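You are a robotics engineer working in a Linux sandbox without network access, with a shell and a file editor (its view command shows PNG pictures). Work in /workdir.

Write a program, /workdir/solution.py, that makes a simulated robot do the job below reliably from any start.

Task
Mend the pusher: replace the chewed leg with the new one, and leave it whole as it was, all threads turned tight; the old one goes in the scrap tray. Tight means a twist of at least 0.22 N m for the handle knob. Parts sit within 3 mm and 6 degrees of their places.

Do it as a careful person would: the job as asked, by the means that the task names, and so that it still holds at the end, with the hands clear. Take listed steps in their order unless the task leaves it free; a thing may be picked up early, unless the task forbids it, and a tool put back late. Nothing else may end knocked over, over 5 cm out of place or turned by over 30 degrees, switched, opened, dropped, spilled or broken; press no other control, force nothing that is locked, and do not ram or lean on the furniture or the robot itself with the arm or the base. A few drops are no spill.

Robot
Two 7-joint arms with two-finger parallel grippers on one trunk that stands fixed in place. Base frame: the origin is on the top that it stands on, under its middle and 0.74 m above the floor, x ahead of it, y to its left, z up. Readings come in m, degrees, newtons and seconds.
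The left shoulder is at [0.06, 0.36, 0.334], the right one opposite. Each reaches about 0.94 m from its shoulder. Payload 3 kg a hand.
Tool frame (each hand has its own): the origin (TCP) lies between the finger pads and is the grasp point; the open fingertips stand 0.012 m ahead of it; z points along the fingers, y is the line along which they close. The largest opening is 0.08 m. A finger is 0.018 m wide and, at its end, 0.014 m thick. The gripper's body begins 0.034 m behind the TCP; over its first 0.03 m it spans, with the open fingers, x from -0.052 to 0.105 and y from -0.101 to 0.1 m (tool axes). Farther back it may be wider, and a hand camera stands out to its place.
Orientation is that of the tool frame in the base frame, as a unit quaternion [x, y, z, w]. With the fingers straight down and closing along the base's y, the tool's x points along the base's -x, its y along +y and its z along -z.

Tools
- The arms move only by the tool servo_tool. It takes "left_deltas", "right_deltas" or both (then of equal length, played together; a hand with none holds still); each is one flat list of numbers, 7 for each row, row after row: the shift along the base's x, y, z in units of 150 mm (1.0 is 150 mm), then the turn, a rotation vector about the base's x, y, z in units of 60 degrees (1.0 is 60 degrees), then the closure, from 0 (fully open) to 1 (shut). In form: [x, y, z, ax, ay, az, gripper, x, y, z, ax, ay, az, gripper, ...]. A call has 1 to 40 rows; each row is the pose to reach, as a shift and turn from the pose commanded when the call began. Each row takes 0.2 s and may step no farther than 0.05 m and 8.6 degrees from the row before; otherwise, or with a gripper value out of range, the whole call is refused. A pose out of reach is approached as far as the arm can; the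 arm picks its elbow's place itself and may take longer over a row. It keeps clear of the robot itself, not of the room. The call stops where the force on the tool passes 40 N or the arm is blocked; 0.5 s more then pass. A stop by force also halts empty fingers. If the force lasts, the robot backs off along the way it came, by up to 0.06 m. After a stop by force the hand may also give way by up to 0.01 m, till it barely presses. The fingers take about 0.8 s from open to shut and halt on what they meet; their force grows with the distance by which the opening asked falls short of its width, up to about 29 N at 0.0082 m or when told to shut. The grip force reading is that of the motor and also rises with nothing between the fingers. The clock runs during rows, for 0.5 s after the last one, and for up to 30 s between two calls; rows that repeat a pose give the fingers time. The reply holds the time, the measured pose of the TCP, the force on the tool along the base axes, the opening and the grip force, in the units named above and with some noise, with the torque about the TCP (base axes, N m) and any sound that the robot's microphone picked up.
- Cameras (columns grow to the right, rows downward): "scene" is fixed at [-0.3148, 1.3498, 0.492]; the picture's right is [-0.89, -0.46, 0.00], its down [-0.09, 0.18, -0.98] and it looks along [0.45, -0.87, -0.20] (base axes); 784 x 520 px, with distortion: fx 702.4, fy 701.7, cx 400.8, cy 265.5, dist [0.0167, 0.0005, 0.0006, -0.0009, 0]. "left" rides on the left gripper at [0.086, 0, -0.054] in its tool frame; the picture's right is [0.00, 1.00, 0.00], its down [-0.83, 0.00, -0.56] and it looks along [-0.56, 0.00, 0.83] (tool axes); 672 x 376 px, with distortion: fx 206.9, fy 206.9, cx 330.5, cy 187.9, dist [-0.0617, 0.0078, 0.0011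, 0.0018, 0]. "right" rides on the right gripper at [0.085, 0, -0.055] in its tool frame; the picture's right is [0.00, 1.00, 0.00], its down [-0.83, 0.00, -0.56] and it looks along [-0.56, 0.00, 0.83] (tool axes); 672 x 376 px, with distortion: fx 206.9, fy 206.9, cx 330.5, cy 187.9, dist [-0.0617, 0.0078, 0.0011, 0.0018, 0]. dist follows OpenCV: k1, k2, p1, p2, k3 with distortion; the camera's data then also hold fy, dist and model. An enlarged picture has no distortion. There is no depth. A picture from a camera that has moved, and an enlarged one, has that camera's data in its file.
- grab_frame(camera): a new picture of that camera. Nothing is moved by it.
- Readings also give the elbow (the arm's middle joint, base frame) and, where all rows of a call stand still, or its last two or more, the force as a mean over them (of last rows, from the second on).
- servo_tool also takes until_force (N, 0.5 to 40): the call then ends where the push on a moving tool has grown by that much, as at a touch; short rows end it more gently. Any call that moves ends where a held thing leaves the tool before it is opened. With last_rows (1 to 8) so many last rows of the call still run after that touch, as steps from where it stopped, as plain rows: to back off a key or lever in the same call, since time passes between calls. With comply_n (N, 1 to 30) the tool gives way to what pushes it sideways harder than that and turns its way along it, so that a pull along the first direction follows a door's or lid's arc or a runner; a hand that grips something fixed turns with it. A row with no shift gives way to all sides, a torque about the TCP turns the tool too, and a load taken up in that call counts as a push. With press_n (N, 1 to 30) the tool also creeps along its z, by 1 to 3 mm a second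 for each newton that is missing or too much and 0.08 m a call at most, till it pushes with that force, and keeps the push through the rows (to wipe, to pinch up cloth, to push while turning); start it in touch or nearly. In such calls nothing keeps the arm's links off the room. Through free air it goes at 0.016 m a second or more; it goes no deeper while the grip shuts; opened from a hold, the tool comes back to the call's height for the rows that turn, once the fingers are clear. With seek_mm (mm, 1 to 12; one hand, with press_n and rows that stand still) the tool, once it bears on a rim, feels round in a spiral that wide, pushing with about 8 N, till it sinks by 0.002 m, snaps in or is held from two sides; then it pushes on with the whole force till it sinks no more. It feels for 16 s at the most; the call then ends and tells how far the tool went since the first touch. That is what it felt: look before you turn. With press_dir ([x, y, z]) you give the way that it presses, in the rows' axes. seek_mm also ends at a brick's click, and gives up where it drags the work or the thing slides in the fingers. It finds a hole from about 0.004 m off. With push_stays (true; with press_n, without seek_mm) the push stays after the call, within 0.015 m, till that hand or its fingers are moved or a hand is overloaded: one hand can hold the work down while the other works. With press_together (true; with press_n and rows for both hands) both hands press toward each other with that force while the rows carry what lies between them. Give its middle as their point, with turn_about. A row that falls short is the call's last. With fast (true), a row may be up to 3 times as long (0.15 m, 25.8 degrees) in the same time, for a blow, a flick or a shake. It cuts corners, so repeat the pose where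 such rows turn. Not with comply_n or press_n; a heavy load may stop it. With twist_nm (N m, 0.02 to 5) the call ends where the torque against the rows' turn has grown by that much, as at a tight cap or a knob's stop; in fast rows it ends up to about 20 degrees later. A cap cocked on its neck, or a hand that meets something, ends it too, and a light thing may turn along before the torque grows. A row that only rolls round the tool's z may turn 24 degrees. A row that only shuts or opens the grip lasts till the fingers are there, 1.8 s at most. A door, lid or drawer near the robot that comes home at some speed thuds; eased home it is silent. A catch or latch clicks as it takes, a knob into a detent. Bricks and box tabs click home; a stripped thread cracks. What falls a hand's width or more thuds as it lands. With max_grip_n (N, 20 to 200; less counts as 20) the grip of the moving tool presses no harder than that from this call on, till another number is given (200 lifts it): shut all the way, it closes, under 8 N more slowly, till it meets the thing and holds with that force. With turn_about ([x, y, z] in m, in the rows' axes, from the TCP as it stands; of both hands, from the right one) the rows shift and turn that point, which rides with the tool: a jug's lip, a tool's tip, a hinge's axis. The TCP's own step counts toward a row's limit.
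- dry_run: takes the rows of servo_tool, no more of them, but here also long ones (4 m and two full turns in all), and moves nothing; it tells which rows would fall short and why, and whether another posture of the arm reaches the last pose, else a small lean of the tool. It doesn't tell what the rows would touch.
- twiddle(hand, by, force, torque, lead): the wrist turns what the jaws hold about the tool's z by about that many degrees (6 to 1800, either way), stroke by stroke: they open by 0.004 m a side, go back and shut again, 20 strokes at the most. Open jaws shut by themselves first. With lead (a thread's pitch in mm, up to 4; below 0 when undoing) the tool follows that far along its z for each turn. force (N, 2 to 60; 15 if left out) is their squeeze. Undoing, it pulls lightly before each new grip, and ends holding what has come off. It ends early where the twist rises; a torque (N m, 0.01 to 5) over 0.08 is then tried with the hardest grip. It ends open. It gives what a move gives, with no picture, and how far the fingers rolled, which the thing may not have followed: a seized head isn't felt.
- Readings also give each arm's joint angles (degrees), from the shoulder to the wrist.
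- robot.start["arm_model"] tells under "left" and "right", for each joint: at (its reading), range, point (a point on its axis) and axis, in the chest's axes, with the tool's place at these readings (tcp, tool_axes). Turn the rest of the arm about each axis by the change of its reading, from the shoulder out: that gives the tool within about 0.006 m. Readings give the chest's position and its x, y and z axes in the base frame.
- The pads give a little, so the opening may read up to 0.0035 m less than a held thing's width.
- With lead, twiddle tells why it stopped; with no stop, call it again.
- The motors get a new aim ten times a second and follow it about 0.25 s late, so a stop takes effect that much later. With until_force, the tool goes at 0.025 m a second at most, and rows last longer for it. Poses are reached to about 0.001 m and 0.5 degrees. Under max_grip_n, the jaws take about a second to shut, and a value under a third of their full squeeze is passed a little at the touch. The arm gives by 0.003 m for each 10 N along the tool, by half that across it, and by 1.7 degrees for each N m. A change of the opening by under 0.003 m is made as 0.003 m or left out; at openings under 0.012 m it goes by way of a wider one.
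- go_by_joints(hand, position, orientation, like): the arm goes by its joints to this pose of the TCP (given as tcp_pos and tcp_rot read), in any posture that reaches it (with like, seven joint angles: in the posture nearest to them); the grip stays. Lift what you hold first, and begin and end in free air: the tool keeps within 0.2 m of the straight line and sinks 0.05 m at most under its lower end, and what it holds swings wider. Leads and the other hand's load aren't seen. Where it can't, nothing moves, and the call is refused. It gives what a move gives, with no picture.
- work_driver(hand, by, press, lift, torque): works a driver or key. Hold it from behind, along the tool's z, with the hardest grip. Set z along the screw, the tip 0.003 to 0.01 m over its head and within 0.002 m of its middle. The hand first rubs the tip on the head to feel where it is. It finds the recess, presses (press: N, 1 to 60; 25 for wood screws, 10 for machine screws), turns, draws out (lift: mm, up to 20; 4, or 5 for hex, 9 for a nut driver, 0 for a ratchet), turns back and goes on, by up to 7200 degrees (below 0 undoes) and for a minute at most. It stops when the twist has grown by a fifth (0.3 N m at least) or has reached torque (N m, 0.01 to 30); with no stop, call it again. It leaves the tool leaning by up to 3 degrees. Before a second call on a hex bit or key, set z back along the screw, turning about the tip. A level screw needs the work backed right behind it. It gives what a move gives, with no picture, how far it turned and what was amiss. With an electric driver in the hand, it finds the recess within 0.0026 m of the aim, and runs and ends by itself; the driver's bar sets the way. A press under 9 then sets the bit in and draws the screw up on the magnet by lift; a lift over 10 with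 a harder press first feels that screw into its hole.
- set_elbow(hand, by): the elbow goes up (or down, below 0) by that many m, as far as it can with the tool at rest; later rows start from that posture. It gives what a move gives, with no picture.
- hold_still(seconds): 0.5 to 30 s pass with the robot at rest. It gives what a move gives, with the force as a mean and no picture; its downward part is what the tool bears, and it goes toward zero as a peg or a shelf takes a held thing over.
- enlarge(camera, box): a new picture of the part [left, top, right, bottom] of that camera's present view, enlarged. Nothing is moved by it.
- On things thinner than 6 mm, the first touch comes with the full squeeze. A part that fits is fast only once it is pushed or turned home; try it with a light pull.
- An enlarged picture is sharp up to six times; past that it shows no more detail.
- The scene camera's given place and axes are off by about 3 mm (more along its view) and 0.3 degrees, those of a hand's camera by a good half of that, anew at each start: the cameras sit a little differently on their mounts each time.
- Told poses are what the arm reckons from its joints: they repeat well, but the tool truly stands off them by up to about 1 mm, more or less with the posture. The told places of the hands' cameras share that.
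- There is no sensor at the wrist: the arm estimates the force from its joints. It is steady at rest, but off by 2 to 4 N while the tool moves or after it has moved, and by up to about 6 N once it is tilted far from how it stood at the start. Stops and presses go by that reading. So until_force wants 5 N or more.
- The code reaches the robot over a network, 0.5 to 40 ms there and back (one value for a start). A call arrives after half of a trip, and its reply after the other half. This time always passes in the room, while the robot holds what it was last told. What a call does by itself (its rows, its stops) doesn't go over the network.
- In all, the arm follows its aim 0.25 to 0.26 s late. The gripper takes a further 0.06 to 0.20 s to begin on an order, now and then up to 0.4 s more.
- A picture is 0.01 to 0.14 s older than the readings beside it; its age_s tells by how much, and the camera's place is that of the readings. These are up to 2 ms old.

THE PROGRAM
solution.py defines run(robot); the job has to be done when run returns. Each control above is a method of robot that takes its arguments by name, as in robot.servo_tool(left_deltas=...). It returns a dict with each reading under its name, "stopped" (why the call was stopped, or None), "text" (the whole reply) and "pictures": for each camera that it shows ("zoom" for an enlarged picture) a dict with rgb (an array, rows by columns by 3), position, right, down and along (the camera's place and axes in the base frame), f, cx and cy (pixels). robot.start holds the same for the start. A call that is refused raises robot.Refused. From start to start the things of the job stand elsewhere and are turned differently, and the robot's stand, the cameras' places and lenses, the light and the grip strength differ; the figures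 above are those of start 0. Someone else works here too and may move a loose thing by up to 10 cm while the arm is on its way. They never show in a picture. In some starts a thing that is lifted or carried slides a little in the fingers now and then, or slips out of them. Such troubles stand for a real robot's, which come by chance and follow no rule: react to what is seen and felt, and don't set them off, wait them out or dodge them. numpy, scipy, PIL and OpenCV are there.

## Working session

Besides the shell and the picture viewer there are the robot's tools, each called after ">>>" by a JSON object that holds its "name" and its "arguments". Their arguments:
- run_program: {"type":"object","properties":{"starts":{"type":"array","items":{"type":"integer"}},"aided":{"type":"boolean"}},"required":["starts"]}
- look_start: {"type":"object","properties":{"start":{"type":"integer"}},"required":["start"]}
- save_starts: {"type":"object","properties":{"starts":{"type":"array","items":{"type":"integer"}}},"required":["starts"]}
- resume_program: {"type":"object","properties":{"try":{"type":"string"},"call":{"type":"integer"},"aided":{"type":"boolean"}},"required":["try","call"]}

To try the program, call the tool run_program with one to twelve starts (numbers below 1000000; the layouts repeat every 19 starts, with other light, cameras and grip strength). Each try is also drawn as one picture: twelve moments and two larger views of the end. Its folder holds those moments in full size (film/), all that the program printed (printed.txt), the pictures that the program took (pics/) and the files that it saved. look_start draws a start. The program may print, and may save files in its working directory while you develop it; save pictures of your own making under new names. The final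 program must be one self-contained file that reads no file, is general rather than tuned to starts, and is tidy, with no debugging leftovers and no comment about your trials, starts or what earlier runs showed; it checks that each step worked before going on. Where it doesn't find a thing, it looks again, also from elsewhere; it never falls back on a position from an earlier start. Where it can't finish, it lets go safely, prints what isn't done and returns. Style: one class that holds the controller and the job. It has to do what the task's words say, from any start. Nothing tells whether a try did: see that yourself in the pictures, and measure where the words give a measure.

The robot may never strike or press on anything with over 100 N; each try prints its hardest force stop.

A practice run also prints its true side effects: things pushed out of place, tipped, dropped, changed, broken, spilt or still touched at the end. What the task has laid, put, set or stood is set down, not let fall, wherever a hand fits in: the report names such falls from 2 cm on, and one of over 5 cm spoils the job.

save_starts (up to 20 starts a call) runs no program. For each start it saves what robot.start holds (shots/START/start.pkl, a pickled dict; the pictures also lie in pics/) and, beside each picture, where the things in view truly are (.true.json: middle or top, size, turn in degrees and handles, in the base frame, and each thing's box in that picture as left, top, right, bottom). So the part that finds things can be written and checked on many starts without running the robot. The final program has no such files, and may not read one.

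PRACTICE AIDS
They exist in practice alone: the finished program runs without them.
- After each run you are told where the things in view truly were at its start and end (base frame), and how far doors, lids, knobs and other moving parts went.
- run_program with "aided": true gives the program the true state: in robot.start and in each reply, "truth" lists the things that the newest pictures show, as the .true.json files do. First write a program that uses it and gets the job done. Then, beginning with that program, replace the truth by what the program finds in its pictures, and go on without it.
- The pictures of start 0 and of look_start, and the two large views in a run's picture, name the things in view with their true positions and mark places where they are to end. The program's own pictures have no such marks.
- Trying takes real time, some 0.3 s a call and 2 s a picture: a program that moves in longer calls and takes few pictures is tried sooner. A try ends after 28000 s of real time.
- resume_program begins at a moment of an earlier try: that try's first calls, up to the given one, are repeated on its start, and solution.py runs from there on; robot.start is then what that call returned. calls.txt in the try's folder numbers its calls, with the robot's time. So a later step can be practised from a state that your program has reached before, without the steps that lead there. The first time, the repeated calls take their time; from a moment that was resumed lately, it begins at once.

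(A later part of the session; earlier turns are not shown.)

```bash
cd /workdir && sed -n 470,900p src/c_job.py; cat src/dev.py; cat lg.sh mv.sh ed.py shot.py
```

```text
            raise RuntimeError(f"the {name} is not on the pusher")
        self.put(name, "sole", pose)
        return offset(seat, pose)

    # ---- Choosing

    def free_spots(self, name):
        """Places on the bare table for a thing, with a cost for each."""
        heights = np.maximum(self.heights(self.group(name)), np.float32(0.02) * ~self.bare)
        cells = np.argwhere(widened(heights, 0.025)[::4, ::4] == 0) * 4
        turns = [0] if name in KNOBS else np.arange(0, 360, 15)
        poses = np.array([frame(yaw=yaw) for yaw in turns])[None].repeat(len(cells), axis=0)
        poses[:, :, :2, 3] = GRID[cells[:, 0], cells[:, 1], None, :2]
        poses = poses.reshape(-1, 4, 4)
        cost = crowding(heights, poses, self.footprint(name))
        cost += 3 * np.linalg.norm(poses[:, :2, 3] - self.pose(name)[:2, 3], axis=1)
        elbow_room = 0.175 if name == "handle" else 0.075
        for other in {"sole", "tray", "new leg"} - {name}:
            distance = np.linalg.norm(poses[:, :2, 3] - self.pose(other)[:2, 3], axis=1)
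            cost += 40 * np.maximum(elbow_room - distance, 0)
        return poses, cost

    def choose(self, name, goals, costs, onto=None):
        """The easiest hand, grip and goal for moving a thing, or None if there is no way."""
        offsets = GRIPS[name].offsets[:1 if onto == "sole" else None]
        if self.held():
            grips = [(self.hand, np.linalg.inv(self.local[name]), 0)]
            if onto == "sole" and not self.well_held(name):
                return None
        else:
            here = self.heights(self.group(self.root(name)))
            grips = [(hand, grip_on(name, yaw, along), 25 * along + 0.7 * (hand != self.hand))
                     for hand in HANDS for along in offsets
                     for yaw in range(0, 360, 18 if name in KNOBS else 180)]
            grips = [(hand, grip, cost + self.effort(hand, (self.pose(name) @ grip)[None], here)[0])
                     for hand, grip, cost in grips]
            grips = sorted(grips, key=lambda option: option[2])[:12]
        there = self.heights(self.group(name) + (self.group(onto) if onto else []))
        keep = np.argsort(costs)[:2500]
        goals, costs, options = goals[keep], costs[keep], []
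        for hand, grip, cost in grips:
            total = cost + costs + self.effort(hand, goals @ grip, there)
            options += [(total[i], hand, grip, goals[i]) for i in np.argsort(total)[:3]]
        for cost, hand, grip, goal in sorted(options, key=lambda option: option[0])[:10]:
            if cost < 25:
                self.use(hand)
                if self.reachable(self.errand(name, grip, goal)):
                    return SimpleNamespace(grip=grip, goal=goal, cost=cost)
        return None

    def well_held(self, name):
        """Whether the load hangs level and near its middle, as it must for a close fit."""
        local = self.local[name]
        return abs(local[0, 3]) < GRIPS[name].offsets[0] + 0.012 and -local[2, 2] > np.cos(0.06)

    def effort(self, hand, poses, heights):
        return self.strain(hand, poses) + crowding(heights, poses, UNDERSIDE)

    def errand(self, name, grip, goal):
        """The poses that the working hand would pass in bringing a thing to a goal."""
        start, poses = self.aim[self.hand], []
        if not self.held():
            take = self.pose(name) @ grip
            poses, start = self.route(start, raised(take, 0.07)) + [take] * 3, raised(take, 0.05)
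        return poses + self.route(start, raised(goal @ grip, 0.04), name, grip) + [goal @ grip]

    # ---- Taking and putting

    def pick(self, name, grip):
        """Look at a thing from just above, take it and lift it clear."""
        style, root = GRIPS[name], self.root(name)
        self.opening[self.hand] = 0.08
        self.travel(raised(self.pose(name) @ grip, 0.07))
        self.untwist()
        view, before = self.look(), self.pose(name)
        self.find(root, view)
        if root != name:
            self.see_seated(name, view)
        if name == "old leg" and root != name and self.scars([view], self.pose(name)) < 0.05:
            raise RuntimeError("this leg shows no saw marks")
        pose = self.pose(name)
        pose = frame(*pose[:3, 3], heading(before if name in KNOBS else pose))
        self.opening[self.hand] = style.opening
        self.move(raised(pose @ grip, 0.025))
        if self.move(pose @ grip, 0.005, until_force=9):
            raise RuntimeError(f"the fingers landed on the {name}")
        self.grasp(name)
        self.take(name, np.linalg.inv(grip) @ frame(yaw=heading(self.pose(name)) - heading(pose)))
        self.move(raised(self.aim[self.hand], style.entry if root != name else 0.012), 0.008)
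        self.see_in_hand(name, self.look())

    def take(self, name, local):
        self.holder[name], self.local[name], self.taken = self.hand, local, local

    def grasp(self, name):
        self.set_jaws(0)
        self.check_gap(name)

    def check_gap(self, name):
        if abs(self.reading("finger_gap") - GRIPS[name].width) > 0.004:
            raise RuntimeError(f"the fingers missed the {name}")

    def lower(self, goal):
        """Go down until the load bears on something; gives how far short of the goal that is."""
        self.move(raised(goal, 0.006), 0.004, until_force=7) or self.move(
            raised(goal, -0.005), 0.002, until_force=7)
        return self.tool(self.hand)[2, 3] - goal[2, 3]

    def release(self, name, holder, pose):
        self.put(name, holder, pose)
        self.set_jaws(GRIPS[name].opening)
        self.move(raised(self.aim[self.hand], 0.07))
        self.opening[self.hand] = 0.08

    def set_down(self, name, goal, onto=None):
        """Stand the held thing on the table, or in the tray."""
        if onto:
            within = np.linalg.inv(self.pose(onto)) @ goal
            self.peek(onto, goal)
            goal = upright(self.pose(onto)) @ within
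        tool = goal @ np.linalg.inv(self.local[name])
        self.travel(raised(tool, 0.04 if onto else 0.015))
        if abs(self.lower(tool)) > 0.006:
            raise RuntimeError(f"the {name} did not come to stand")
        self.release(name, None, goal)

    def insert(self, name, goal):
        """Line the held part up with its seat by eye and slide it down into it."""
        style = GRIPS[name]
        within = np.linalg.inv(self.pose("sole")) @ goal
        for shift in ((0, 0), (0, 0), (0, -1), (1, 0), (-1, 0), (0, 1), (1.5, -1), (-1.5, -1)):
            if name in BARS:
                self.peek("sole", self.pose("sole") @ within)
            self.travel(raised(self.seat_pose(name, within, shift), style.entry + 0.004))
            for _ in range(3):
                view = self.look()
                self.see_in_hand(name, view)
                if not self.well_held(name):
                    raise RuntimeError(f"the {name} has shifted in the fingers")
                if name not in BARS:
                    self.find("sole", view)
                goal = self.seat_pose(name, within, shift)
                step = offset(self.tool(self.hand), raised(goal, style.entry))
                self.move(raised(goal, style.entry), 0.01)
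                if np.linalg.norm(step[:2]) + 0.1 * np.linalg.norm(step[3:]) < 0.003:
                    break
            if abs(self.lower(raised(goal, 0.008 * (name in KNOBS)))) < 0.003:
                return
            self.move(raised(goal, style.entry), 0.01)
        raise RuntimeError(f"the {name} does not go in")

    def seat_pose(self, name, within, shift):
        """The tool pose that puts the held part on its seat, or so many mm beside it."""
        seat = upright(self.pose("sole")) @ frame(*0.001 * np.array(shift)) @ within
        if name not in KNOBS:
            return seat @ np.linalg.inv(self.local[name])
        level = frame(yaw=heading(self.aim[self.hand])) @ DOWN
        return frame(*seat[:3, 3] - carry(level, self.local[name][:3, 3])) @ level

    def bring(self, name, aims, onto=None):
        """Take a thing for one of the goals that aims() gives, if need be by way of the table."""
        for _ in range(3):
            if not self.held():
                plan = self.choose(name, *aims(), onto) or self.choose(name, *self.relay_spots(name))
                if not plan:
                    raise RuntimeError(f"no hand reaches the {name}")
                self.pick(name, plan.grip)
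            plan = self.choose(name, *aims(), onto)
            if plan:
                return plan.goal
            self.unload()
        raise RuntimeError(f"there is no way to bring the {name} to its place")

    def relay_spots(self, name):
        """Free places that both hands reach."""
        poses, cost = self.free_spots(name)
        for hand in HANDS:
            reach = np.linalg.norm(poses[:, :2, 3] - self.base[hand], axis=1)
            cost += np.interp(reach, (0.28, 0.36, 0.62, 0.75), (3, 0, 0, 3))
        return poses, cost

    def unload(self):
        name = self.held()
        plan = self.choose(name, *self.turned(name, *self.relay_spots(name)))
        if not plan:
            raise RuntimeError(f"there is no room for the {name}")
        self.set_down(name, plan.goal)

    def turned(self, name, poses, costs):
        """Goals for a knob in every turn, since any will do; other goals as they are."""
        if name not in KNOBS:
            return poses, costs
        turns = [frame(yaw=heading(self.pose(name)) + yaw) for yaw in range(-180, 180, 30)]
        extra = 0.002 * abs(np.arange(-180, 180, 30))
        poses = np.array([frame(*pose[:3, 3]) for pose in poses])
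        return (np.concatenate([poses @ turn for turn in turns]),
                np.concatenate([costs + more for more in extra]))

    # ---- Knobs

    def knob_plans(self, knob, soles, heights):
        """For each hand and facing: its cost of working on a knob, at each pose of the sole."""
        outward = soles @ SEATS[knob] @ frame(z=-0.064, yaw=180 * (knob == KNOBS[0]))
        sweep = np.array([(0.105 * np.cos(a), 0.105 * np.sin(a), SPIN_HEIGHT + 0.034)
                          for a in np.radians(np.arange(0, 360, 12))])
        room = crowding(heights, outward, sweep)
        return {(hand, facing): room + 0.8 * (facing == 180) + np.max(
            [self.effort(hand, outward @ frame(z=FIRM_HEIGHT, yaw=facing + yaw) @ DOWN, heights)
             for yaw in (-36, 0, 36)], axis=0) for hand in HANDS for facing in (0, 180)}

    def over_knob(self, knob, height, facing):
        """The tool pose on a knob's axis, turned by facing from the camera pointing outward."""
        sole = self.pose("sole")
        x, y, _ = (sole @ SEATS[knob])[:3, 3]
        return frame(x, y, sole[2, 3] + height, heading(sole) + 180 * (knob == KNOBS[0]) + facing) @ DOWN

    def spin_poses(self, knob):
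        """The poses of one quick stroke, counterclockwise from above."""
        middle = self.with_wrist(self.hand, *self.over_knob(knob, SPIN_HEIGHT, 0)[:3, 3], -47)
        return [middle @ frame(z=-PITCH * yaw / 360, yaw=-yaw)
                for yaw in np.linspace(-SPIN / 2, SPIN / 2, 10)]

    def reach_knob(self, knob):
        """Bring a hand over a knob on the pusher and look at it; gives the hand's facing."""
        plans = self.knob_plans(knob, self.pose("sole")[None], self.heights(self.group("sole")))
        for hand, facing in sorted(plans, key=lambda key: plans[key][0] + 0.7 * (key[0] != self.hand)):
            self.use(hand)
            hover = self.over_knob(knob, 0.15, facing)
            firm = [self.over_knob(knob, FIRM_HEIGHT, facing + yaw) for yaw in (0, 36, -36)]
            spin = self.spin_poses(knob)[::3]
            if self.reachable(self.route(self.aim[hand], hover)[::-3][::-1] + firm
                              + self.route(firm[-1], spin[0])[::-3][::-1] + spin):
                break
        else:
            raise RuntimeError(f"no hand reaches the {knob}")
        self.opening[hand] = 0.08
        self.travel(hover)
        self.untwist()
        view = self.look()
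        self.find("sole", view)
        self.see_seated(knob, view)
        self.opening[hand] = GRIPS[knob].opening
        return facing

    def roll_to(self, goal):
        """Bring the open fingers round a knob to a pose, turning clear above the handle."""
        aim = self.aim[self.hand]
        start, end = self.wrist(self.hand, np.array([aim, goal]))
        level = max(aim[2, 3], goal[2, 3], SPIN_HEIGHT + 0.002 * (abs(end - start) > 100))
        rows = self.straight(aim, self.with_wrist(self.hand, *goal[:2, 3], level, start))
        rows += [self.with_wrist(self.hand, *goal[:2, 3], level, wrist)
                 for wrist in np.linspace(start, end, int(abs(end - start) / 23) + 2)[1:]]
        self.servo(rows)
        if self.move(goal, 0.005, until_force=9):
            raise RuntimeError("the fingers landed on a knob")

    def firm_stroke(self, knob, facing, sense):
        """Turn a knob by one lobe while pressing the pusher onto the table to hold it still.

        Gives the degrees turned, and whether the knob resisted with the twist that counts as tight.
        """
        start = self.over_knob(knob, FIRM_HEIGHT, facing - 36 * sense)
        if self.aim[self.hand][2, 3] > SPIN_HEIGHT:
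            self.roll_to(start)
        else:
            self.move(start)
        self.grasp(knob)
        press = float(min(18, 0.56 * self.reading("grip_force")))
        self.servo([self.aim[self.hand]] * 6, press_n=press)
        aim, stop = self.aim[self.hand], {"twist_nm": TIGHT} if sense < 0 else {}
        stopped = self.servo([aim @ frame(yaw=-sense * yaw) for yaw in range(4, 73, 4)],
                             press_n=press, **stop)
        end = self.tool(self.hand)
        turned, sunk = abs(wrap(heading(end) - heading(aim))), start[2, 3] - end[2, 3]
        # The press leaves the arm's aim some way below the tool, so this lift may come out short.
        with suppress(RuntimeError):
            self.servo([end, raised(end, 0.008)], [GRIPS[knob].opening] * 2)
        self.aim[self.hand] = self.tool(self.hand)
        if sunk > 0.004:
            raise RuntimeError(f"the {knob} slid between the pads")
        return turned, stopped

    def spin(self, knob, strokes, sense):
        """Run a loose knob along its thread with the fingertips; ends holding it."""
        poses = self.spin_poses(knob)[::sense]
        self.roll_to(poses[0])
        for stroke in range(strokes):
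            back = [poses[-1]] + poses[-2::-1] if stroke else []
            self.servo(back + poses, [GRIPS[knob].opening] * len(back) + [0] * len(poses))
            self.check_gap(knob)

    def unscrew(self, knob):
        facing = self.reach_knob(knob)
        for _ in range(3):
            self.firm_stroke(knob, facing, 1)
        self.spin(knob, int(np.ceil(THREAD / SPIN)), 1)
        self.take(knob, np.linalg.inv(grip_on(knob, 0, 0)))
        self.move(raised(self.aim[self.hand], GRIPS[knob].entry), 0.005)
        view = self.look()
        self.see_in_hand(knob, view)
        self.find("sole", view)

    def screw_down(self, knob):
        self.reach_knob(knob)
        self.spin(knob, int(THREAD / SPIN), -1)
        self.release(knob, "sole", self.pose("sole") @ SEATS[knob])

    def tighten(self, knob):
        facing, resisted = self.reach_knob(knob), 0
        for _ in range(16):
            turned, stopped = self.firm_stroke(knob, facing, -1)
            resisted = resisted + 1 if stopped and (turned < 30 or not resisted) else int(stopped)
            if resisted == 3:
                self.move(self.over_knob(knob, 0.15, facing))
                return
        raise RuntimeError(f"the {knob} does not come tight")

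    # ---- The job

    def sites(self):
        """Places for the pusher near its own, with the cost of the knob work at each."""
        here = self.pose("sole")
        steps = np.arange(-0.16, 0.161, 0.02)
        moves = np.array([(x, y, yaw) for x in steps for y in steps for yaw in range(-90, 91, 15)])
        poses = np.array([frame(here[0, 3] + x, here[1, 3] + y, 0, heading(here) + yaw)
                          for x, y, yaw in moves])
        heights = self.heights(self.group("sole"))
        work = sum(np.min(list(self.knob_plans(knob, poses, heights).values()), axis=0) for knob in KNOBS)
        room = crowding(np.maximum(heights, np.float32(0.02) * ~self.bare), poses, self.footprint("sole"))
        return poses, work + room + 8 * np.linalg.norm(moves * [1, 1, 0.0015], axis=1)

    def cramped(self):
        """Whether a knob stands where no hand can work on it with ease."""
        heights = self.heights(self.group("sole"))
        return any(min(self.knob_plans(knob, self.pose("sole")[None], heights).values())[0] > 4
                   for knob in KNOBS)

    def move_pusher(self, aims):
        self.set_down("sole", self.bring("sole", aims))

    def lay_aside(self, name):
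        self.set_down(name, self.bring(name, lambda: self.turned(name, *self.free_spots(name))))

    def scrap(self, name):
        def aims():
            steps = np.array([(x, y) for x in (0, -0.012, 0.012) for y in (0, -0.01, 0.01)])
            return (np.array([self.pose("tray") @ frame(x, y, 0.004, yaw) @ frame(y=-0.005)
                              for yaw in (0, 180) for x, y in steps]),
                    np.tile(60 * np.linalg.norm(steps, axis=1), 2))
        self.set_down(name, self.bring(name, aims, "tray"), "tray")

    def assemble(self, name):
        def aims():
            flips = (0, 180) if name in BARS else (0,)
            poses = np.array([self.pose("sole") @ SEATS[name] @ frame(yaw=yaw) for yaw in flips])
            return self.turned(name, poses, np.array(flips) / 180.0)
        self.insert(name, self.bring(name, aims, "sole"))
        self.release(name, "sole", self.pose("sole") @ SEATS[name] @ frame(z=0.008 * (name in KNOBS)))
        view = self.look()
        self.find("sole", view)
        self.see_seated(name, view)

    def attempt(self, step, *arguments):
        """Do a step; after a setback, get the hand free and try it afresh."""
        for left in range(5, -1, -1):
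            try:
                return step(*arguments)
            except RuntimeError as setback:
                print(f"{step.__name__} {' '.join(map(str, arguments))}: {setback}")
                if not left:
                    raise
                self.recover()

    def recover(self):
        """Get the hand up into free air, and the arm back into its natural posture."""
        if not self.held() and self.opening[self.hand] < 0.03:
            self.set_jaws(0.046)
        with suppress(RuntimeError):
            self.rise(0.2)
        self.untwist()

    def mend(self):
        self.survey()
        for hand in (self.hand, HANDS[self.hand == "left"]):
            self.use(hand)
            self.attempt(self.calibrate)
        home = None
        if self.cramped():
            home = self.pose("sole")
            self.attempt(self.move_pusher, self.sites)
        for knob in KNOBS:
            self.attempt(self.unscrew, knob)
            self.attempt(self.lay_aside, knob)
        for name in ("handle", "riser"):
            self.attempt(self.lay_aside, name)
        self.attempt(self.scrap, "old leg")
        for name in ("new leg", "riser", "handle"):
            self.attempt(self.assemble, name)
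        for knob in KNOBS:
            self.attempt(self.assemble, knob)
            self.attempt(self.screw_down, knob)
            self.attempt(self.tighten, knob)
        if home is not None:
            self.attempt(self.move_pusher, lambda: (home[None], np.zeros(1)))
        self.park()


def run(robot):
    PusherMender(robot).mend()


# ======== development harness (not part of the final program) ========
import pickle, traceback, time, functools
np.set_printoptions(precision=4, suppress=True, linewidth=200)
TN={"sole":"pusher sole","good leg":"leg","new leg":"leg","old leg":"chewed leg","riser":"riser","handle":"pusher handle","first knob":"handle knob","second knob":"handle knob","tray":"scrap tray"}
TC={"sole":(0,0,0.0385),"good leg":(0,0.005,0.0215),"new leg":(0,0.005,0.0215),"old leg":(0,0.005,0.0215),"riser":(0,0,0.013),"handle":(0,0,0.038),"first knob":(0,0,0.0125),"second knob":(0,0,0.0125),"tray":(0,0,0.015)}
STOP=False
class Spy:
    def __init__(s,robot,log): s._r=robot; s._log=log; s.n=0; s.start=robot.start; s.Refused=robot.Refused; s.truth=None; s.pic=None
    def __getattr__(s,name):
        f=getattr(s._r,name)
        def g(**k):
            s.n+=1
            try: r=f(**k)
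            except s._r.Refused as e: s._log('REFUSED',name,e); raise
            if name=='dry_run':
                if 'fall short' in r['text']: s._log('dry:',r['text'][r['text'].find('(row'):][:150])
            elif name in('grab_frame','enlarge'): s.truth=r.get('truth'); s.pic=r['pictures']
            elif r.get('stopped'):
                h='left' if 'left_deltas' in k else 'right'
                s._log('stop:',r['stopped'][:70],np.array(r[h+'_tcp_pos']),'F',r[h+'_contact_force'],'Tz',r[h+'_ft_torque'][2])
            return r
        return g
class Dev(PusherMender):
    def __init__(s,robot):
        s.out=open('log.txt','w'); s.mv=open('moves.txt','w'); s.depth=0; s.shots=[]
        super().__init__(Spy(robot,s.log))
    def log(s,*a): print('%d %.0fs'%(s.robot.n,s.state['time_s']),' '*s.depth,*a,file=s.out,flush=True)
    def err(s,name,pose):
        T=[t for t in (s.robot.truth or []) if t['name']==TN[name]]
        if not T: return ''
        c=carry(pose,np.array(TC[name])); t=min(T,key=lambda t:np.linalg.norm(t['centre']-c))
        e=(c-t['centre'])@pose[:3,:3]*1000; m=72 if name in KNOBS else 180
        return 'err %.1f %.1f %.1f %.1f tilt %s'%(*e,(heading(pose)-t['yaw']+m/2)%m-m/2,t.get('tilt'))
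    def look(s):
        v=super().look(); p=dict(s.robot.pic[s.hand]); p['rgb']=cv2.imencode('.png',np.ascontiguousarray(p['rgb']))[1]
        p.update(call=s.robot.n,hand=s.hand,tool=s.tool(s.hand),gap=s.reading('finger_gap'),mount=s.mount[s.hand],truth=s.robot.truth,poses={n:s.pose(n) for n in s.holder},holder=dict(s.holder),fits=[])
        s.shots.append(p); return v
    def best_fit(s,views,name,guesses,slack,reaches):
        pose,sup=super().best_fit(views,name,guesses,slack,reaches); o=offset(s.pose(name),pose)
        s.log('fit %s/%s n%d sup %.2f d %.1f %.1f %.1f | %.1f %.1f %.1f'%(name,s.holder[name],len(guesses),sup,*o[:3]*1000,*np.degrees(o[3:])),s.err(name,pose))
        s.shots[-1]['fits'].append((name,pose,sup,slack,s.pose(name),{n:s.pose(n) for n in s.holder},s.group(name)))
        return pose,sup
    def servo(s,poses,openings=None,**o):
        a=s.aim[s.hand]; t0=s.state['time_s']
        try: return super().servo(poses,openings,**o)
        finally:
            t=s.tool(s.hand); e=offset(poses[-1],t); g=poses[-1]
            print('%d %.0fs %s n%d %.1fs'%(s.robot.n,s.state['time_s'],s.hand[0],len(poses),s.state['time_s']-t0),'to',g[:3,3],'%.1f'%heading(g),'err',np.round(e[:3]*1000,1),np.round(np.degrees(e[3:]),1),'gap',s.reading('finger_gap'),'F',s.reading('contact_force'),'Tz',s.reading('ft_torque')[2],'q',np.round(s.reading('joint angles')).astype(int),o,s.state['stopped'] or '',file=s.mv,flush=True)
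            if np.linalg.norm(e[:3])>0.004 and not o: print(s.state['text'][:600],file=s.mv,flush=True)
    def recover(s):
        if STOP: raise ValueError('stop at first setback')
        super().recover()
    def save(s,tag):
        pickle.dump({k:getattr(s,k) for k in ('aim','opening','mount','parked','hand','holder','local','bare','clutter')},open('state_%d.pkl'%s.robot.n,'wb'))
def traced(name,args=True,res=False,q=False):
    f=getattr(Dev,name)
    @functools.wraps(f)
    def g(s,*a,**k):
        txt=' '.join(x for x in a if isinstance(x,str))
        if args: s.log('>',name,txt,s.hand[0])
        s.depth+=1
        try: r=f(s,*a,**k)
        except RuntimeError as e:
            if s.depth==1: s.log('SETBACK',e)
            raise
        finally: s.depth-=1
        if res: s.log('<',name,txt,('%s cost %.1f goal %s %.0f'%(s.hand,r.cost,r.goal[:2,3].round(3),heading(r.goal)) if hasattr(r,'cost') else np.round(np.array(r,float),4) if r is not None else None),*(['gap',s.reading('finger_gap'),s.reading('grip_force'),'z',s.tool(s.hand)[2,3],'q',np.round(s.reading('joint angles')).astype(int)] if q else []))
        return r
    setattr(Dev,name,g)
for n in ('survey','calibrate','unscrew','screw_down','tighten','lay_aside','scrap','assemble','move_pusher','overview','peek','unload','recover','insert','pick','set_down'): traced(n)
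for n in ('choose','scars','cramped','reach_knob'): traced(n,False,True)
for n in ('lower','firm_stroke','spin','grasp'): traced(n,False,True,True)
def run(robot):
    m=Dev(robot); t=time.process_time()
    try: m.mend()
    except Exception: m.log(traceback.format_exc()); print('FAILED',traceback.format_exc()[-300:])
    m.log('end cpu %.0f'%(time.process_time()-t)); m.save('end')
    pickle.dump(m.shots,open('log.pkl','wb'))
#!/bin/bash
# lg.sh run from to : trace lines of calls from..to
grep -v "^ \|^Trace\|^$" /workdir/runs/$1/log.txt | awk -v a=${2:-0} -v b=${3:-99999} '$1>=a && $1<=b' | sed 's/ tilt 0$//; s/stopped in row \([0-9]*\) ([a-z]* hand): /r\1 /; s/the force on the tool changed by as[ a-z]*/touch /' | cut -c1-${W:-150}
#!/bin/bash
grep "^[0-9]* [0-9]*s [lr] " /workdir/runs/$1/moves.txt | awk -v a=${2:-0} -v b=${3:-99999} '$1>=a && $1<=b' | sed 's/stopped in row \([0-9]*\) ([a-z]* hand): /r\1 /; s/the force on the tool changed by as[ a-z]*/touch /; s/  */ /g' | cut -c1-${W:-230}
def sub(s,a,b):
    assert s.count(a)==1,(s.count(a),a); return s.replace(a,b)
def cut(s,a,b,new):
    assert s.count(a)==1,(s.count(a),a)
    i=s.index(a); j=s.index(b,i); return s[:i]+new+s[j:]
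# shot.py run call[:fitindex] ... -> tmp/s.png  (overlay of fits; call:r = raw)
from vl import *
run=sys.argv[1]; L={p['call']:p for p in load('runs/%s/log.pkl'%run)}
ims=[]
for a in sys.argv[2:]:
    c,_,k=a.partition(':'); p=L[int(c)]; v=V(p,p['mount'])
    if k=='r' or not p['fits']: im=cv2.resize(p['rgb'][...,::-1],None,fx=2,fy=2,interpolation=cv2.INTER_CUBIC); t=''
    else:
        name,pose,sup,slack,before,poses,group=p['fits'][int(k or 0)]
        mov=[(SHAPES[n],pose@np.linalg.inv(before)@poses[n]) for n in group]; oth=[(SHAPES[n],poses[n]) for n in poses if n not in group]
        im=overlay(v,mov,oth); t='%s %.2f'%(name,sup)
    im=np.ascontiguousarray(im[:,W0:W1]) if (W0:=int(os.environ.get('X0',270)))is not None and (W1:=int(os.environ.get('X1',1070))) else im
    cv2.putText(im,a+' '+t,(5,20),0,0.6,(255,255,0),2); ims.append(im)
n=int(os.environ.get('C',2))
while len(ims)%n and len(ims)>n: ims.append(ims[0]*0)
im=np.vstack([np.hstack(ims[i:i+n]) for i in range(0,len(ims),n)]); s=float(os.environ.get('S',1))
cv2.imwrite('tmp/s.png',cv2.resize(im,None,fx=s,fy=s,interpolation=cv2.INTER_AREA))
```

```bash
cd /workdir && ./mv.sh 026_start13 95 118; echo; ./mv.sh 026_start6 40 66; ls runs/026_start6 runs/026_start6/film
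```

```text
95 206s r n10 2.5s to [ 0.299 -0.0217 0.0853] -167.9 err [0.4 0. 0.1] [-0.2 -0.3 0.2] gap 0.0454 F [-0.2, 0.4, -1.4] Tz -0.03 q [ 54 9 0 154 0 17 43] {} 
96 207s r n1 1.4s to [ 0.2989 -0.0217 0.0853] -167.9 err [0.4 0. 0.2] [-0. -0.3 0.2] gap 0.0334 F [-0.8, 0.8, -1.4] Tz -0.04 q [ 54 9 0 154 0 17 43] {} 
97 209s r n6 1.7s to [ 0.2988 -0.0217 0.0853] -168.0 err [0.2 0.2 0.3] [-0. -0.2 0.1] gap 0.0334 F [-4.8, -4.9, 17.9] Tz -0.04 q [ 55 9 0 154 -1 17 44] {'press_n': 18.0} 
98 213s r n18 4.2s to [ 0.2985 -0.0215 0.085 ] -96.1 err [-0.3 -0.4 -0.2] [ 0.1 -0.1 0.1] gap 0.0334 F [-2.5, -4.5, 16.7] Tz -0.24 q [ 40 9 13 153 -8 17 -23] {'press_n': 18.0} 
99 215s r n2 1.9s to [ 0.2989 -0.0212 0.0932] -96.2 err [0.3 0.7 6.5] [-0.1 0.1 -0. ] gap 0.0454 F [-1.2, -1.2, -0.7] Tz -0.16 q [ 40 9 13 154 -7 18 -24] {} 
100 218s r n10 2.6s to [ 0.299 -0.0217 0.0853] -167.9 err [ 0.1 -0. -0.2] [-0. 0.2 -0. ] gap 0.0454 F [-1.1, -0.4, -0.3] Tz -0.16 q [ 50 9 4 153 -2 18 44] {} 
101 219s r n1 1.6s to [ 0.299 -0.0217 0.0854] -167.9 err [-0.1 0.3 -0.2] [-0. 0.2 -0. ] gap 0.0334 F [-1.7, -0.6, -0.4] Tz -0.15 q [ 50 9 4 153 -2 18 44] {} 
102 221s r n6 1.7s to [ 0.299 -0.0216 0.0854] -167.8 err [-0.4 0.2 0. ] [ 0. -0.1 -0.1] gap 0.0334 F [-6.9, -3.5, 17.4] Tz -0.17 q [ 50 9 4 153 -2 18 44] {'press_n': 17.584} 
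103 225s r n18 4.1s to [ 0.2993 -0.0213 0.0854] -95.7 err [-0.1 -0.5 -0.2] [0.1 0.1 0.2] gap 0.0334 F [-1.0, -4.8, 16.7] Tz 0.01 q [ 37 10 16 153 -9 18 -23] {'press_n': 17.584} 
104 227s r n2 2.0s to [ 0.2998 -0.0212 0.0936] -95.9 err [1.4 0.4 6.6] [-0.1 -0.1 -0. ] gap 0.0454 F [-0.7, -0.8, 1.0] Tz 0.02 q [ 36 9 17 153 -8 18 -23] {} 
105 229s r n5 1.5s to [ 0.299 -0.0217 0.0985] 173.8 err [ 0.7 0.6 -0.3] [0.1 0.1 0.4] gap 0.0454 F [0.7, 1.3, 0.8] Tz -0.02 q [ 46 7 9 153 -3 20 63] {} 
106 229s r n1 0.7s to [ 0.299 -0.0217 0.098 ] 173.8 err [0.5 0.5 0.4] [ 0.1 0.1 -0.3] gap 0.0454 F [1.8, 1.2, 1.0] Tz 0.05 q [ 46 7 9 153 -3 20 63] {'until_force': 9} 
107 232s r n10 2.6s to [ 0.299 -0.0217 0.0987] 29.8 err [ 0.9 -0.1 -0.1] [ 0.1 0.1 -0.5] gap 0.0317 F [2.7, 2.0, -0.2] Tz 0.05 q [ 16 8 36 153 -14 20 -145] {} 
108 237s r n20 5.3s to [ 0.299 -0.0217 0.0987] 29.8 err [-0.8 0.1 -0.9] [-0.2 0.3 -0.1] gap 0.0315 F [-3.8, -5.4, 3.5] Tz 0.1 q [ 18 8 34 154 -13 20 -145] {} 
109 243s r n20 5.6s to [ 0.299 -0.0217 0.0987] 29.8 err [ 0.5 -0.2 -0.4] [-0.1 0.2 -0.3] gap 0.0317 F [-1.7, -0.7, 1.2] Tz 0.03 q [ 18 8 34 153 -14 20 -146] {} 
110 248s r n20 5.3s to [ 0.299 -0.0217 0.0987] 29.8 err [ 0.3 0.1 -0.4] [-0.1 0.2 -0. ] gap 0.0318 F [0.1, -1.0, 0.6] Tz -0.06 q [ 18 8 34 153 -13 20 -146] {} 
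111 254s r n20 5.5s to [ 0.299 -0.0217 0.0987] 29.8 err [-0.1 -0.5 0.1] [-0.1 0.1 0.1] gap 0.0322 F [0.2, -0.2, -0.3] Tz 0.12 q [ 18 8 34 153 -13 20 -145] {} 
112 259s r n20 5.4s to [ 0.299 -0.0217 0.0987] 29.8 err [-0. 0.1 0. ] [ 0. 0. -0.4] gap 0.0322 F [0.5, -0.1, 1.8] Tz 0.02 q [ 18 8 34 153 -13 20 -146] {} 
113 264s r n20 5.3s to [ 0.299 -0.0217 0.0987] 29.8 err [-0.2 -0.3 0. ] [ 0. 0. -0.] gap 0.0322 F [-0.4, -0.9, 0.2] Tz 0.05 q [ 18 8 34 153 -13 20 -146] {} 
114 270s r n20 5.5s to [ 0.299 -0.0217 0.0987] 29.8 err [0. 0.1 0. ] [0. 0.4 0.1] gap 0.0322 F [0.9, -3.2, 2.0] Tz 0.02 q [ 19 8 33 153 -13 20 -145] {} 
115 275s r n20 5.2s to [ 0.299 -0.0217 0.0987] 29.8 err [ 0.1 -0.1 0.3] [-0.1 -0.3 -0.4] gap 0.0322 F [-0.3, -1.6, 1.9] Tz -0.05 q [ 19 8 34 153 -13 21 -146] {} 
116 280s r n20 5.3s to [ 0.299 -0.0217 0.0987] 29.8 err [0.2 0.2 0.7] [-0.1 -0.1 0.3] gap 0.0322 F [-0.6, -0.3, 1.4] Tz 0.05 q [ 19 8 33 153 -13 21 -146] {} 
117 282s r n5 1.5s to [ 0.299 -0.0217 0.1185] 29.7 err [-0.2 -0.4 0.2] [ 0. -0.1 -0.1] gap 0.0322 F [0.0, -1.0, 0.3] Tz -0.07 q [ 18 4 36 154 -5 24 -151] {} 

40 67s l n22 6.0s to [0.473 0.2968 0.1495] 60.2 err [ 0.4 -0. 0. ] [-0.1 0.1 0.2] gap 0.0799 F [-0.5, 0.8, 0.5] Tz -0.08 q [ 39 -2 -31 153 -2 29 -110] {} 
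43 70s l n3 1.5s to [0.4728 0.2963 0.1497] 24.2 err [-0.3 0.8 0.2] [-0.1 -0.2 0.2] gap 0.0459 F [-0.6, -0.6, 0.7] Tz -0.12 q [ 23 -2 -14 153 0 29 -147] {} 
44 73s l n13 3.2s to [0.4728 0.2963 0.0855] 24.2 err [-0.4 0.1 0.1] [-0.1 -0.2 -0.3] gap 0.0459 F [-1.1, 0.6, 0.4] Tz -0.08 q [ 22 10 -12 152 7 18 -152] {'until_force': 9} 
45 74s l n1 0.9s to [0.4728 0.2962 0.0855] 24.3 err [-0.2 0.2 0.1] [-0. -0.3 -0.1] gap 0.0333 F [-0.3, 0.7, 0.5] Tz -0.06 q [ 22 10 -12 152 7 18 -152] {} 
46 76s l n6 1.7s to [0.4727 0.2962 0.0855] 24.3 err [0.5 0.5 0.2] [ 0. 0.1 -0.1] gap 0.0333 F [-6.1, -0.7, 19.6] Tz -0.13 q [ 22 10 -12 152 6 18 -152] {'press_n': 18.0} 
47 80s l n18 4.2s to [0.4734 0.2959 0.0853] 96.4 err [-0.6 1. -0.3] [-0.2 -0.1 0.5] gap 0.0333 F [-2.0, -1.2, 19.3] Tz -0.11 q [ 33 10 -22 152 13 18 -84] {'press_n': 18.0} 
48 81s l n2 1.5s to [0.4745 0.2954 0.0936] 95.8 err [ 1.2 -2.1 7.1] [-0. 0. -0.2] gap 0.0462 F [-0.6, 0.5, -0.2] Tz -0.14 q [ 33 10 -22 153 12 18 -84] {} 
49 84s l n10 2.5s to [0.4728 0.2963 0.0855] 24.2 err [-0. 0.2 -0.2] [ 0.2 0. -0.1] gap 0.0462 F [-0.9, -0.6, -0.1] Tz -0.1 q [ 20 10 -10 153 4 18 -150] {} 
50 86s l n1 1.7s to [0.4729 0.2963 0.0855] 24.2 err [ 0.1 0.1 -0.2] [ 0.2 0. -0.2] gap 0.0333 F [-0.2, -1.3, 0.5] Tz -0.12 q [ 20 10 -10 153 4 18 -150] {} 
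51 87s l n6 1.7s to [0.4729 0.2962 0.0856] 24.2 err [0.6 0.6 0.1] [0.2 0.3 0. ] gap 0.0333 F [-6.6, 0.2, 18.5] Tz -0.11 q [ 20 10 -10 152 4 18 -150] {'press_n': 18.0} 
52 91s l n18 4.1s to [0.4737 0.296 0.0855] 96.2 err [-0.6 1.2 -0.1] [-0.1 -0.1 0.1] gap 0.0333 F [-0.7, -0.7, 18.0] Tz -0.13 q [ 31 10 -20 152 10 18 -82] {'press_n': 18.0} 
53 93s l n2 1.6s to [0.475 0.2955 0.0936] 96.2 err [ 0.7 -2.1 7.2] [ 0. -0. -0.] gap 0.0462 F [-1.4, -0.4, -0.2] Tz -0.18 q [ 31 10 -20 153 10 18 -82] {} 
54 95s l n10 2.5s to [0.4728 0.2963 0.0855] 24.2 err [ 0.3 0.3 -0.1] [-0. -0.4 -0.1] gap 0.0462 F [-0.5, 0.0, 0.2] Tz -0.16 q [ 17 10 -7 152 4 18 -150] {} 
55 97s l n1 1.5s to [0.4729 0.2963 0.0855] 24.2 err [ 0.3 0.4 -0.1] [ 0.1 -0.4 -0. ] gap 0.0333 F [0.8, -0.2, 0.7] Tz -0.18 q [ 17 10 -7 152 4 19 -150] {} 
56 99s l n6 1.7s to [0.4731 0.2962 0.0855] 24.2 err [0.7 0.7 0. ] [ 0.1 0.1 -0. ] gap 0.0333 F [-5.4, -1.4, 18.8] Tz -0.18 q [ 17 10 -7 152 4 18 -150] {'press_n': 18.0} 
57 103s l n18 4.1s to [0.474 0.2959 0.0855] 96.2 err [-0.9 1.5 -0.1] [-0.3 -0.1 -0.1] gap 0.0333 F [-2.7, -0.9, 17.3] Tz -0.27 q [ 28 10 -17 152 10 18 -82] {'press_n': 18.0} 
58 104s l n2 1.6s to [0.4756 0.2952 0.0936] 96.3 err [ 1.7 -2. 7.1] [-0. 0. -0.] gap 0.0462 F [-1.2, -0.1, 0.3] Tz -0.18 q [ 28 10 -18 153 9 18 -82] {} 
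59 106s l n5 1.5s to [0.4728 0.2963 0.0985] 16.2 err [-0.6 0.4 -0.2] [0.3 0.2 0.6] gap 0.0462 F [-0.5, -0.4, -1.0] Tz -0.25 q [ 17 7 -8 153 2 20 -157] {} 
60 107s l n1 0.8s to [0.4728 0.2963 0.0981] 16.2 err [-0.6 0.2 -0.5] [ 0.2 0. -0.3] gap 0.0462 F [-1.4, -0.3, -0.6] Tz -0.2 q [ 17 7 -8 153 2 20 -156] {'until_force': 9} 
61 109s l n10 2.5s to [0.4728 0.2963 0.0989] -127.8 err [-0.1 0.3 -0.3] [-0. -0.3 -0.5] gap 0.0314 F [0.7, 3.7, 0.0] Tz -0.14 q [ 46 8 -34 153 13 21 52] {} 
62 114s l n20 5.3s to [0.4728 0.2963 0.0989] -127.8 err [-0.1 -0.3 0.3] [ 0.2 -0.2 -0.2] gap 0.0314 F [-0.4, -0.1, 0.4] Tz -0.26 q [ 48 9 -36 153 15 20 50] {} 
63 120s l n20 5.5s to [0.4728 0.2963 0.0989] -127.8 err [0. 0.3 0.7] [ 0.1 -0.1 -0.2] gap 0.0 F [-0.7, -0.6, 0.1] Tz -0.1 q [ 47 9 -36 153 14 21 51] {} 
64 121s l n1 1.2s to [0.4728 0.2964 0.0987] -127.7 err [-0.1 0.2 -0.5] [-0.1 -0. -0.1] gap 0.0466 F [-0.9, 0.4, 0.7] Tz -0.15 q [ 47 9 -36 153 14 21 51] {} 
65 123s l n3 1.8s to [0.4728 0.2964 0.2 ] -127.7 err [ 1.5 -0.9 0.1] [-0.1 -0. -0.1] gap 0.0466 F [-0.8, -0.2, 0.1] Tz -0.15 q [ 46 -12 -39 151 -12 39 70] {} 
runs/026_start6:
calls.txt
film
film.png
log.pkl
log.txt
moves.txt
pics
printed.txt
solution.py
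state_417.pkl

runs/026_start6/film:
00_0s.png
01_28s.png
02_73s.png
03_97s.png
04_131s.png
05_184s.png
06_229s.png
07_324s.png
08_402s.png
09_495s.png
10_680s.png
11_741s.png
```

View /workdir/runs/026_start6/film.png

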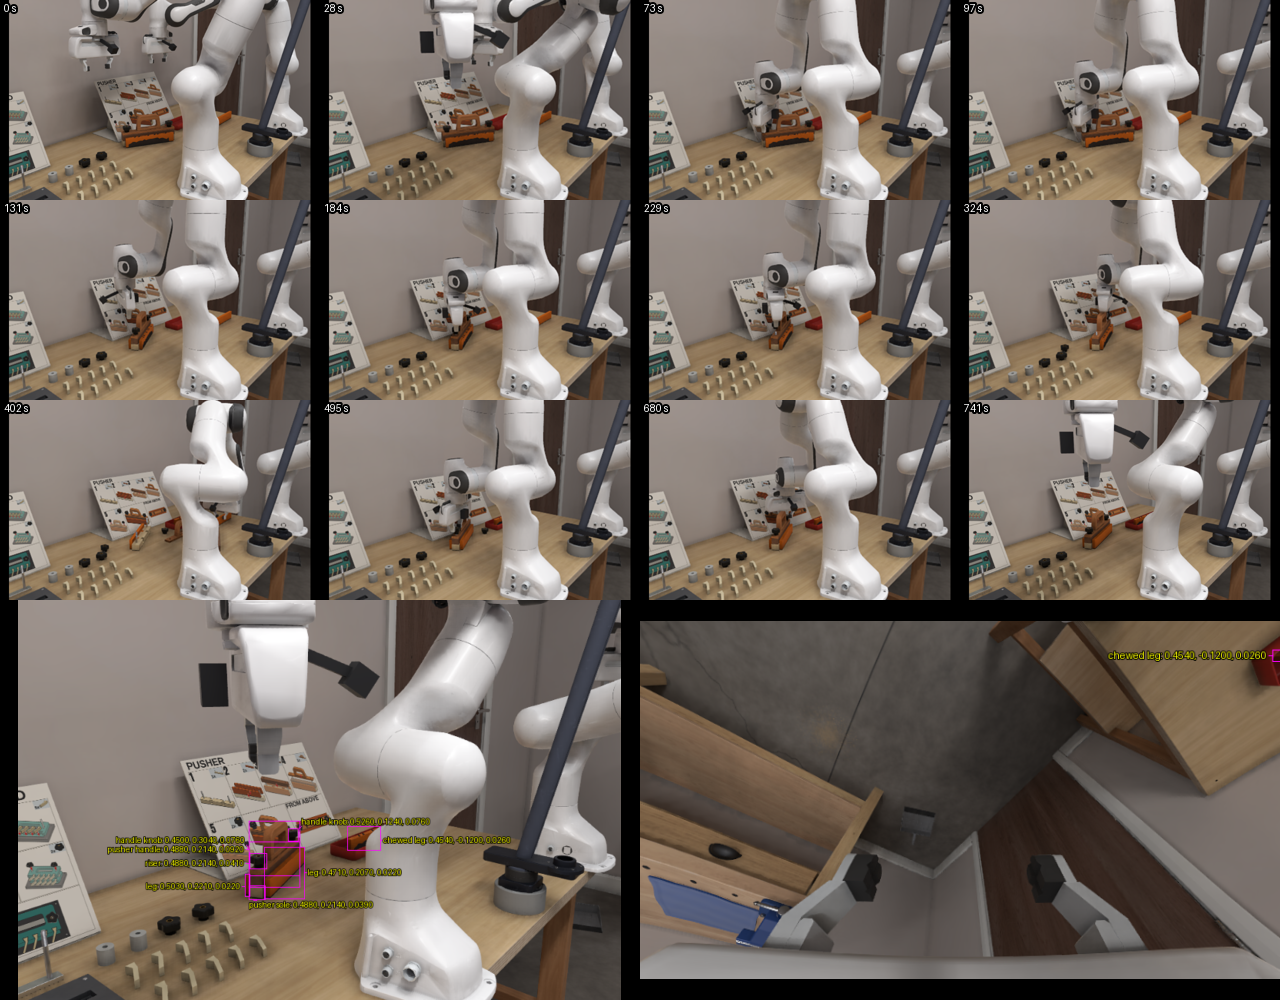

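```bash
cd /workdir && ./lg.sh 026_start6 36 90; cat runs/026_start6/printed.txt | tail; sed -n 55,70p runs/026_start6/calls.txt | cut -c1-200
```

```text
37 61s   fit sole/None n1 sup 0.71 d -1.2 2.6 0.5 | 0.1 -0.0 0.0 err -0.2 0.3 -1.7 0.1
37 61s   < scars  0.1912
37 61s   < scars  0.0047
37 61s  < cramped  0.0
37 61s  > unscrew first knob l
42 68s    fit sole/None n1 sup 0.78 d 0.5 0.1 0.5 | 0.1 -0.0 -0.0 err 0.2 -0.9 -0.5 0.2
42 68s    fit first knob/sole n3 sup 0.93 d 0.2 -0.1 -0.1 | 0.0 0.0 34.6 err 0.4 -0.1 0.4 -1.2
42 68s   < reach_knob first knob 0.0
45 74s    < grasp first knob None gap 0.0333 44.1 z 0.0854 q [  22   10  -12  152    7   18 -152]
48 81s   < firm_stroke first knob [71.4643  0.    ] gap 0.0462 0.0 z 0.0865 q [ 33  10 -22 153  12  18 -84]
50 86s    < grasp first knob None gap 0.0333 43.9 z 0.0857 q [  20   10  -10  153    4   18 -150]
53 93s   < firm_stroke first knob [71.926  0.   ] gap 0.0462 0.1 z 0.0864 q [ 31  10 -20 153  10  18 -82]
55 97s    < grasp first knob None gap 0.0333 44.0 z 0.0856 q [  17   10   -7  152    4   19 -150]
58 104s   < firm_stroke first knob [72.0861  0.    ] gap 0.0462 0.0 z 0.0865 q [ 28  10 -18 153   9  18 -82]
63 120s   SETBACK the fingers missed the first knob
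63 120s  > recover  l
66 126s  > unscrew first knob l
70 131s    fit sole/None n1 sup 0.03 d -5.7 1.3 -0.0 | 0.0 0.0 0.2 err 14.9 -37.5 -0.5 -59.6
70 131s    fit sole/None n3 sup 0.76 d -21.5 38.7 0.7 | -0.0 0.1 59.6 err -0.4 0.7 0.2 -0.2
70 131s   SETBACK the sole is not where it was
70 131s  > recover  l
71 133s  > unscrew first knob l
75 136s    fit sole/None n1 sup 0.82 d -0.3 -0.9 0.6 | 0.0 0.1 -0.1 err -0.6 -0.3 0.8 -0.3
75 136s    fit first knob/sole n3 sup 0.97 d 0.1 0.2 0.5 | -0.0 0.0 -3.0 err 0.4 -0.4 -0.6 -0.7
75 136s   < reach_knob first knob 0.0
78 142s    < grasp first knob None gap 0.0333 43.6 z 0.0867 q [ 14   3  -4 162   1  14 -87]
81 150s   < firm_stroke first knob [71.8126  0.    ] gap 0.0462 0.0 z 0.0884 q [ 22   3 -11 162   2  15 -16]
83 154s    < grasp first knob None gap 0.0333 44.0 z 0.0866 q [ 16   3  -5 162   1  14 -87]
86 162s   < firm_stroke first knob [71.9499  0.    ] gap 0.0462 0.0 z 0.0884 q [ 23   3 -12 162   2  15 -16]
88 166s    < grasp first knob None gap 0.0333 43.6 z 0.0871 q [ 17   3  -6 162   1  15 -87]
unscrew first knob: the fingers missed the first knob
unscrew first knob: the sole is not where it was
55 96.9 s servo_tool
56 98.6 s servo_tool
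57 102.7 s servo_tool
58 104.3 s servo_tool
59 105.8 s servo_tool
60 106.6 s servo_tool
61 109.1 s servo_tool
62 114.4 s servo_tool
63 119.9 s servo_tool
64 121.1 s servo_tool
65 122.9 s servo_tool
66 125.6 s go_by_joints
67 125.6 s dry_run
68 125.7 s dry_run
69 130.8 s servo_tool
70 130.8 s grab_frame
```

```bash
cd /workdir && cat > solution.py <<'EOF'
import numpy as np
def run(robot):
    for cam in ("left","scene"):
        r=robot.grab_frame(camera=cam)
    for t in r["truth"]:
        if t["name"] in ("pusher sole","handle knob","pusher handle"): print(t["name"],t["centre"],t["yaw"],t.get("tilt"))
    robot.enlarge(camera="scene",box=[200,200,420,370])
EOF
```

```text
(no output)
```

>>> {"name": "resume_program", "arguments": {"try": "026_start6", "call": 62, "aided": true}}

```text
start 6: the program ran to its end; ended at 115 s after 3 calls; force stops 0; side effects: pb knob is still touched; picture: runs/027_start6/film.png
truly, at the start (base frame, m): pusher sole middle [0.425, 0.211, 0.039], turned -120.0 degrees; leg middle [0.307, -0.243, 0.022], turned -87.0 degrees; leg middle [0.44, 0.203, 0.022], turned 60.0 degrees; riser middle [0.425, 0.211, 0.041], turned -120.0 degrees; pusher handle middle [0.425, 0.211, 0.092], turned -120.0 degrees; handle knob middle [0.473, 0.296, 0.076], turned -120.0 degrees; handle knob middle [0.376, 0.126, 0.076], turned -120.0 degrees; chewed leg middle [0.41, 0.22, 0.022], turned -120.0 degrees; scrap top [0.455, -0.12, 0.004], turned -90.0 degrees; pusher leaflet middle [0.624, 0.095, 0.133], turned -89.0 degrees; clamp knob middle [0.45, 0.452, 0.013], turned -70.0 degrees; clamp knob middle [0.45, 0.527, 0.013], turned -90.0 degrees; feather middle [0.358, 0.468, 0.008], turned -90.0 degrees; feather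 middle [0.359, 0.516, 0.008], turned -93.0 degrees; scrap tray middle [0.455, -0.12, 0.015], turned -90.0 degrees; spacer middle [0.445, 0.595, 0.014], turned -90.0 degrees
truly, at the end (base frame, m): pusher sole middle [0.428, 0.215, 0.039], turned -119.0 degrees; leg middle [0.307, -0.243, 0.022], turned -87.0 degrees; riser middle [0.428, 0.215, 0.041], turned -119.0 degrees; pusher handle middle [0.428, 0.215, 0.092], turned -119.0 degrees; handle knob middle [0.475, 0.301, 0.079], turned 178.0 degrees; handle knob middle [0.38, 0.128, 0.077], turned -119.0 degrees; chewed leg middle [0.413, 0.223, 0.022], turned -119.0 degrees; clamp knob middle [0.45, 0.452, 0.013], turned -70.0 degrees; feather middle [0.358, 0.468, 0.008], turned -90.0 degrees; pusher leaflet middle [0.624, 0.095, 0.133], turned -89.0 degrees; clamp knob middle [0.45, 0.527, 0.013], turned -90.0 degrees; feather middle [0.359, 0.516, 0.008], turned -93.0 degrees; feather middle [0.275, 0.467, 0.008], turned -88.0 degrees; feather middle [0.358, 0.561, 0.008], turned -89.0 degrees; feather middle [0.275, 0.515, 0.008], turned -91.0 degrees; spacer middle [0.445, 0.595, 0.014], turned -90.0 degrees
pusher sole [0.428, 0.215, 0.039] -119.0 0
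pusher handle [0.428, 0.215, 0.092] -119.0 0
handle knob [0.475, 0.301, 0.079] 178.0 0
handle knob [0.38, 0.128, 0.077] -119.0 0
```

```bash
cd /workdir && ls runs/027_start6/pics | tail -8; python - <<'EOF'
import cv2,glob,numpy as np
f=sorted(glob.glob('runs/027_start6/pics/*.png'))
print(f[-4:])
a=[x for x in f if 'left' in x][-1]; z=[x for x in f if 'zoom' in x][-1]
A=cv2.resize(cv2.imread(a),None,fx=1.6,fy=1.6,interpolation=cv2.INTER_CUBIC); Z=cv2.imread(z); Z=cv2.resize(Z,None,fx=A.shape[0]/Z.shape[0],fy=A.shape[0]/Z.shape[0])
cv2.imwrite('tmp/s.png',np.hstack([A[:,200:900],Z[:A.shape[0]]]))
EOF
```

```text
080_left.json
080_left.png
081_scene.json
081_scene.png
082_zoom.json
082_zoom.png
['runs/027_start6/pics/080_left.png', 'runs/027_start6/pics/081_scene.png', 'runs/027_start6/pics/082_zoom.png']
```

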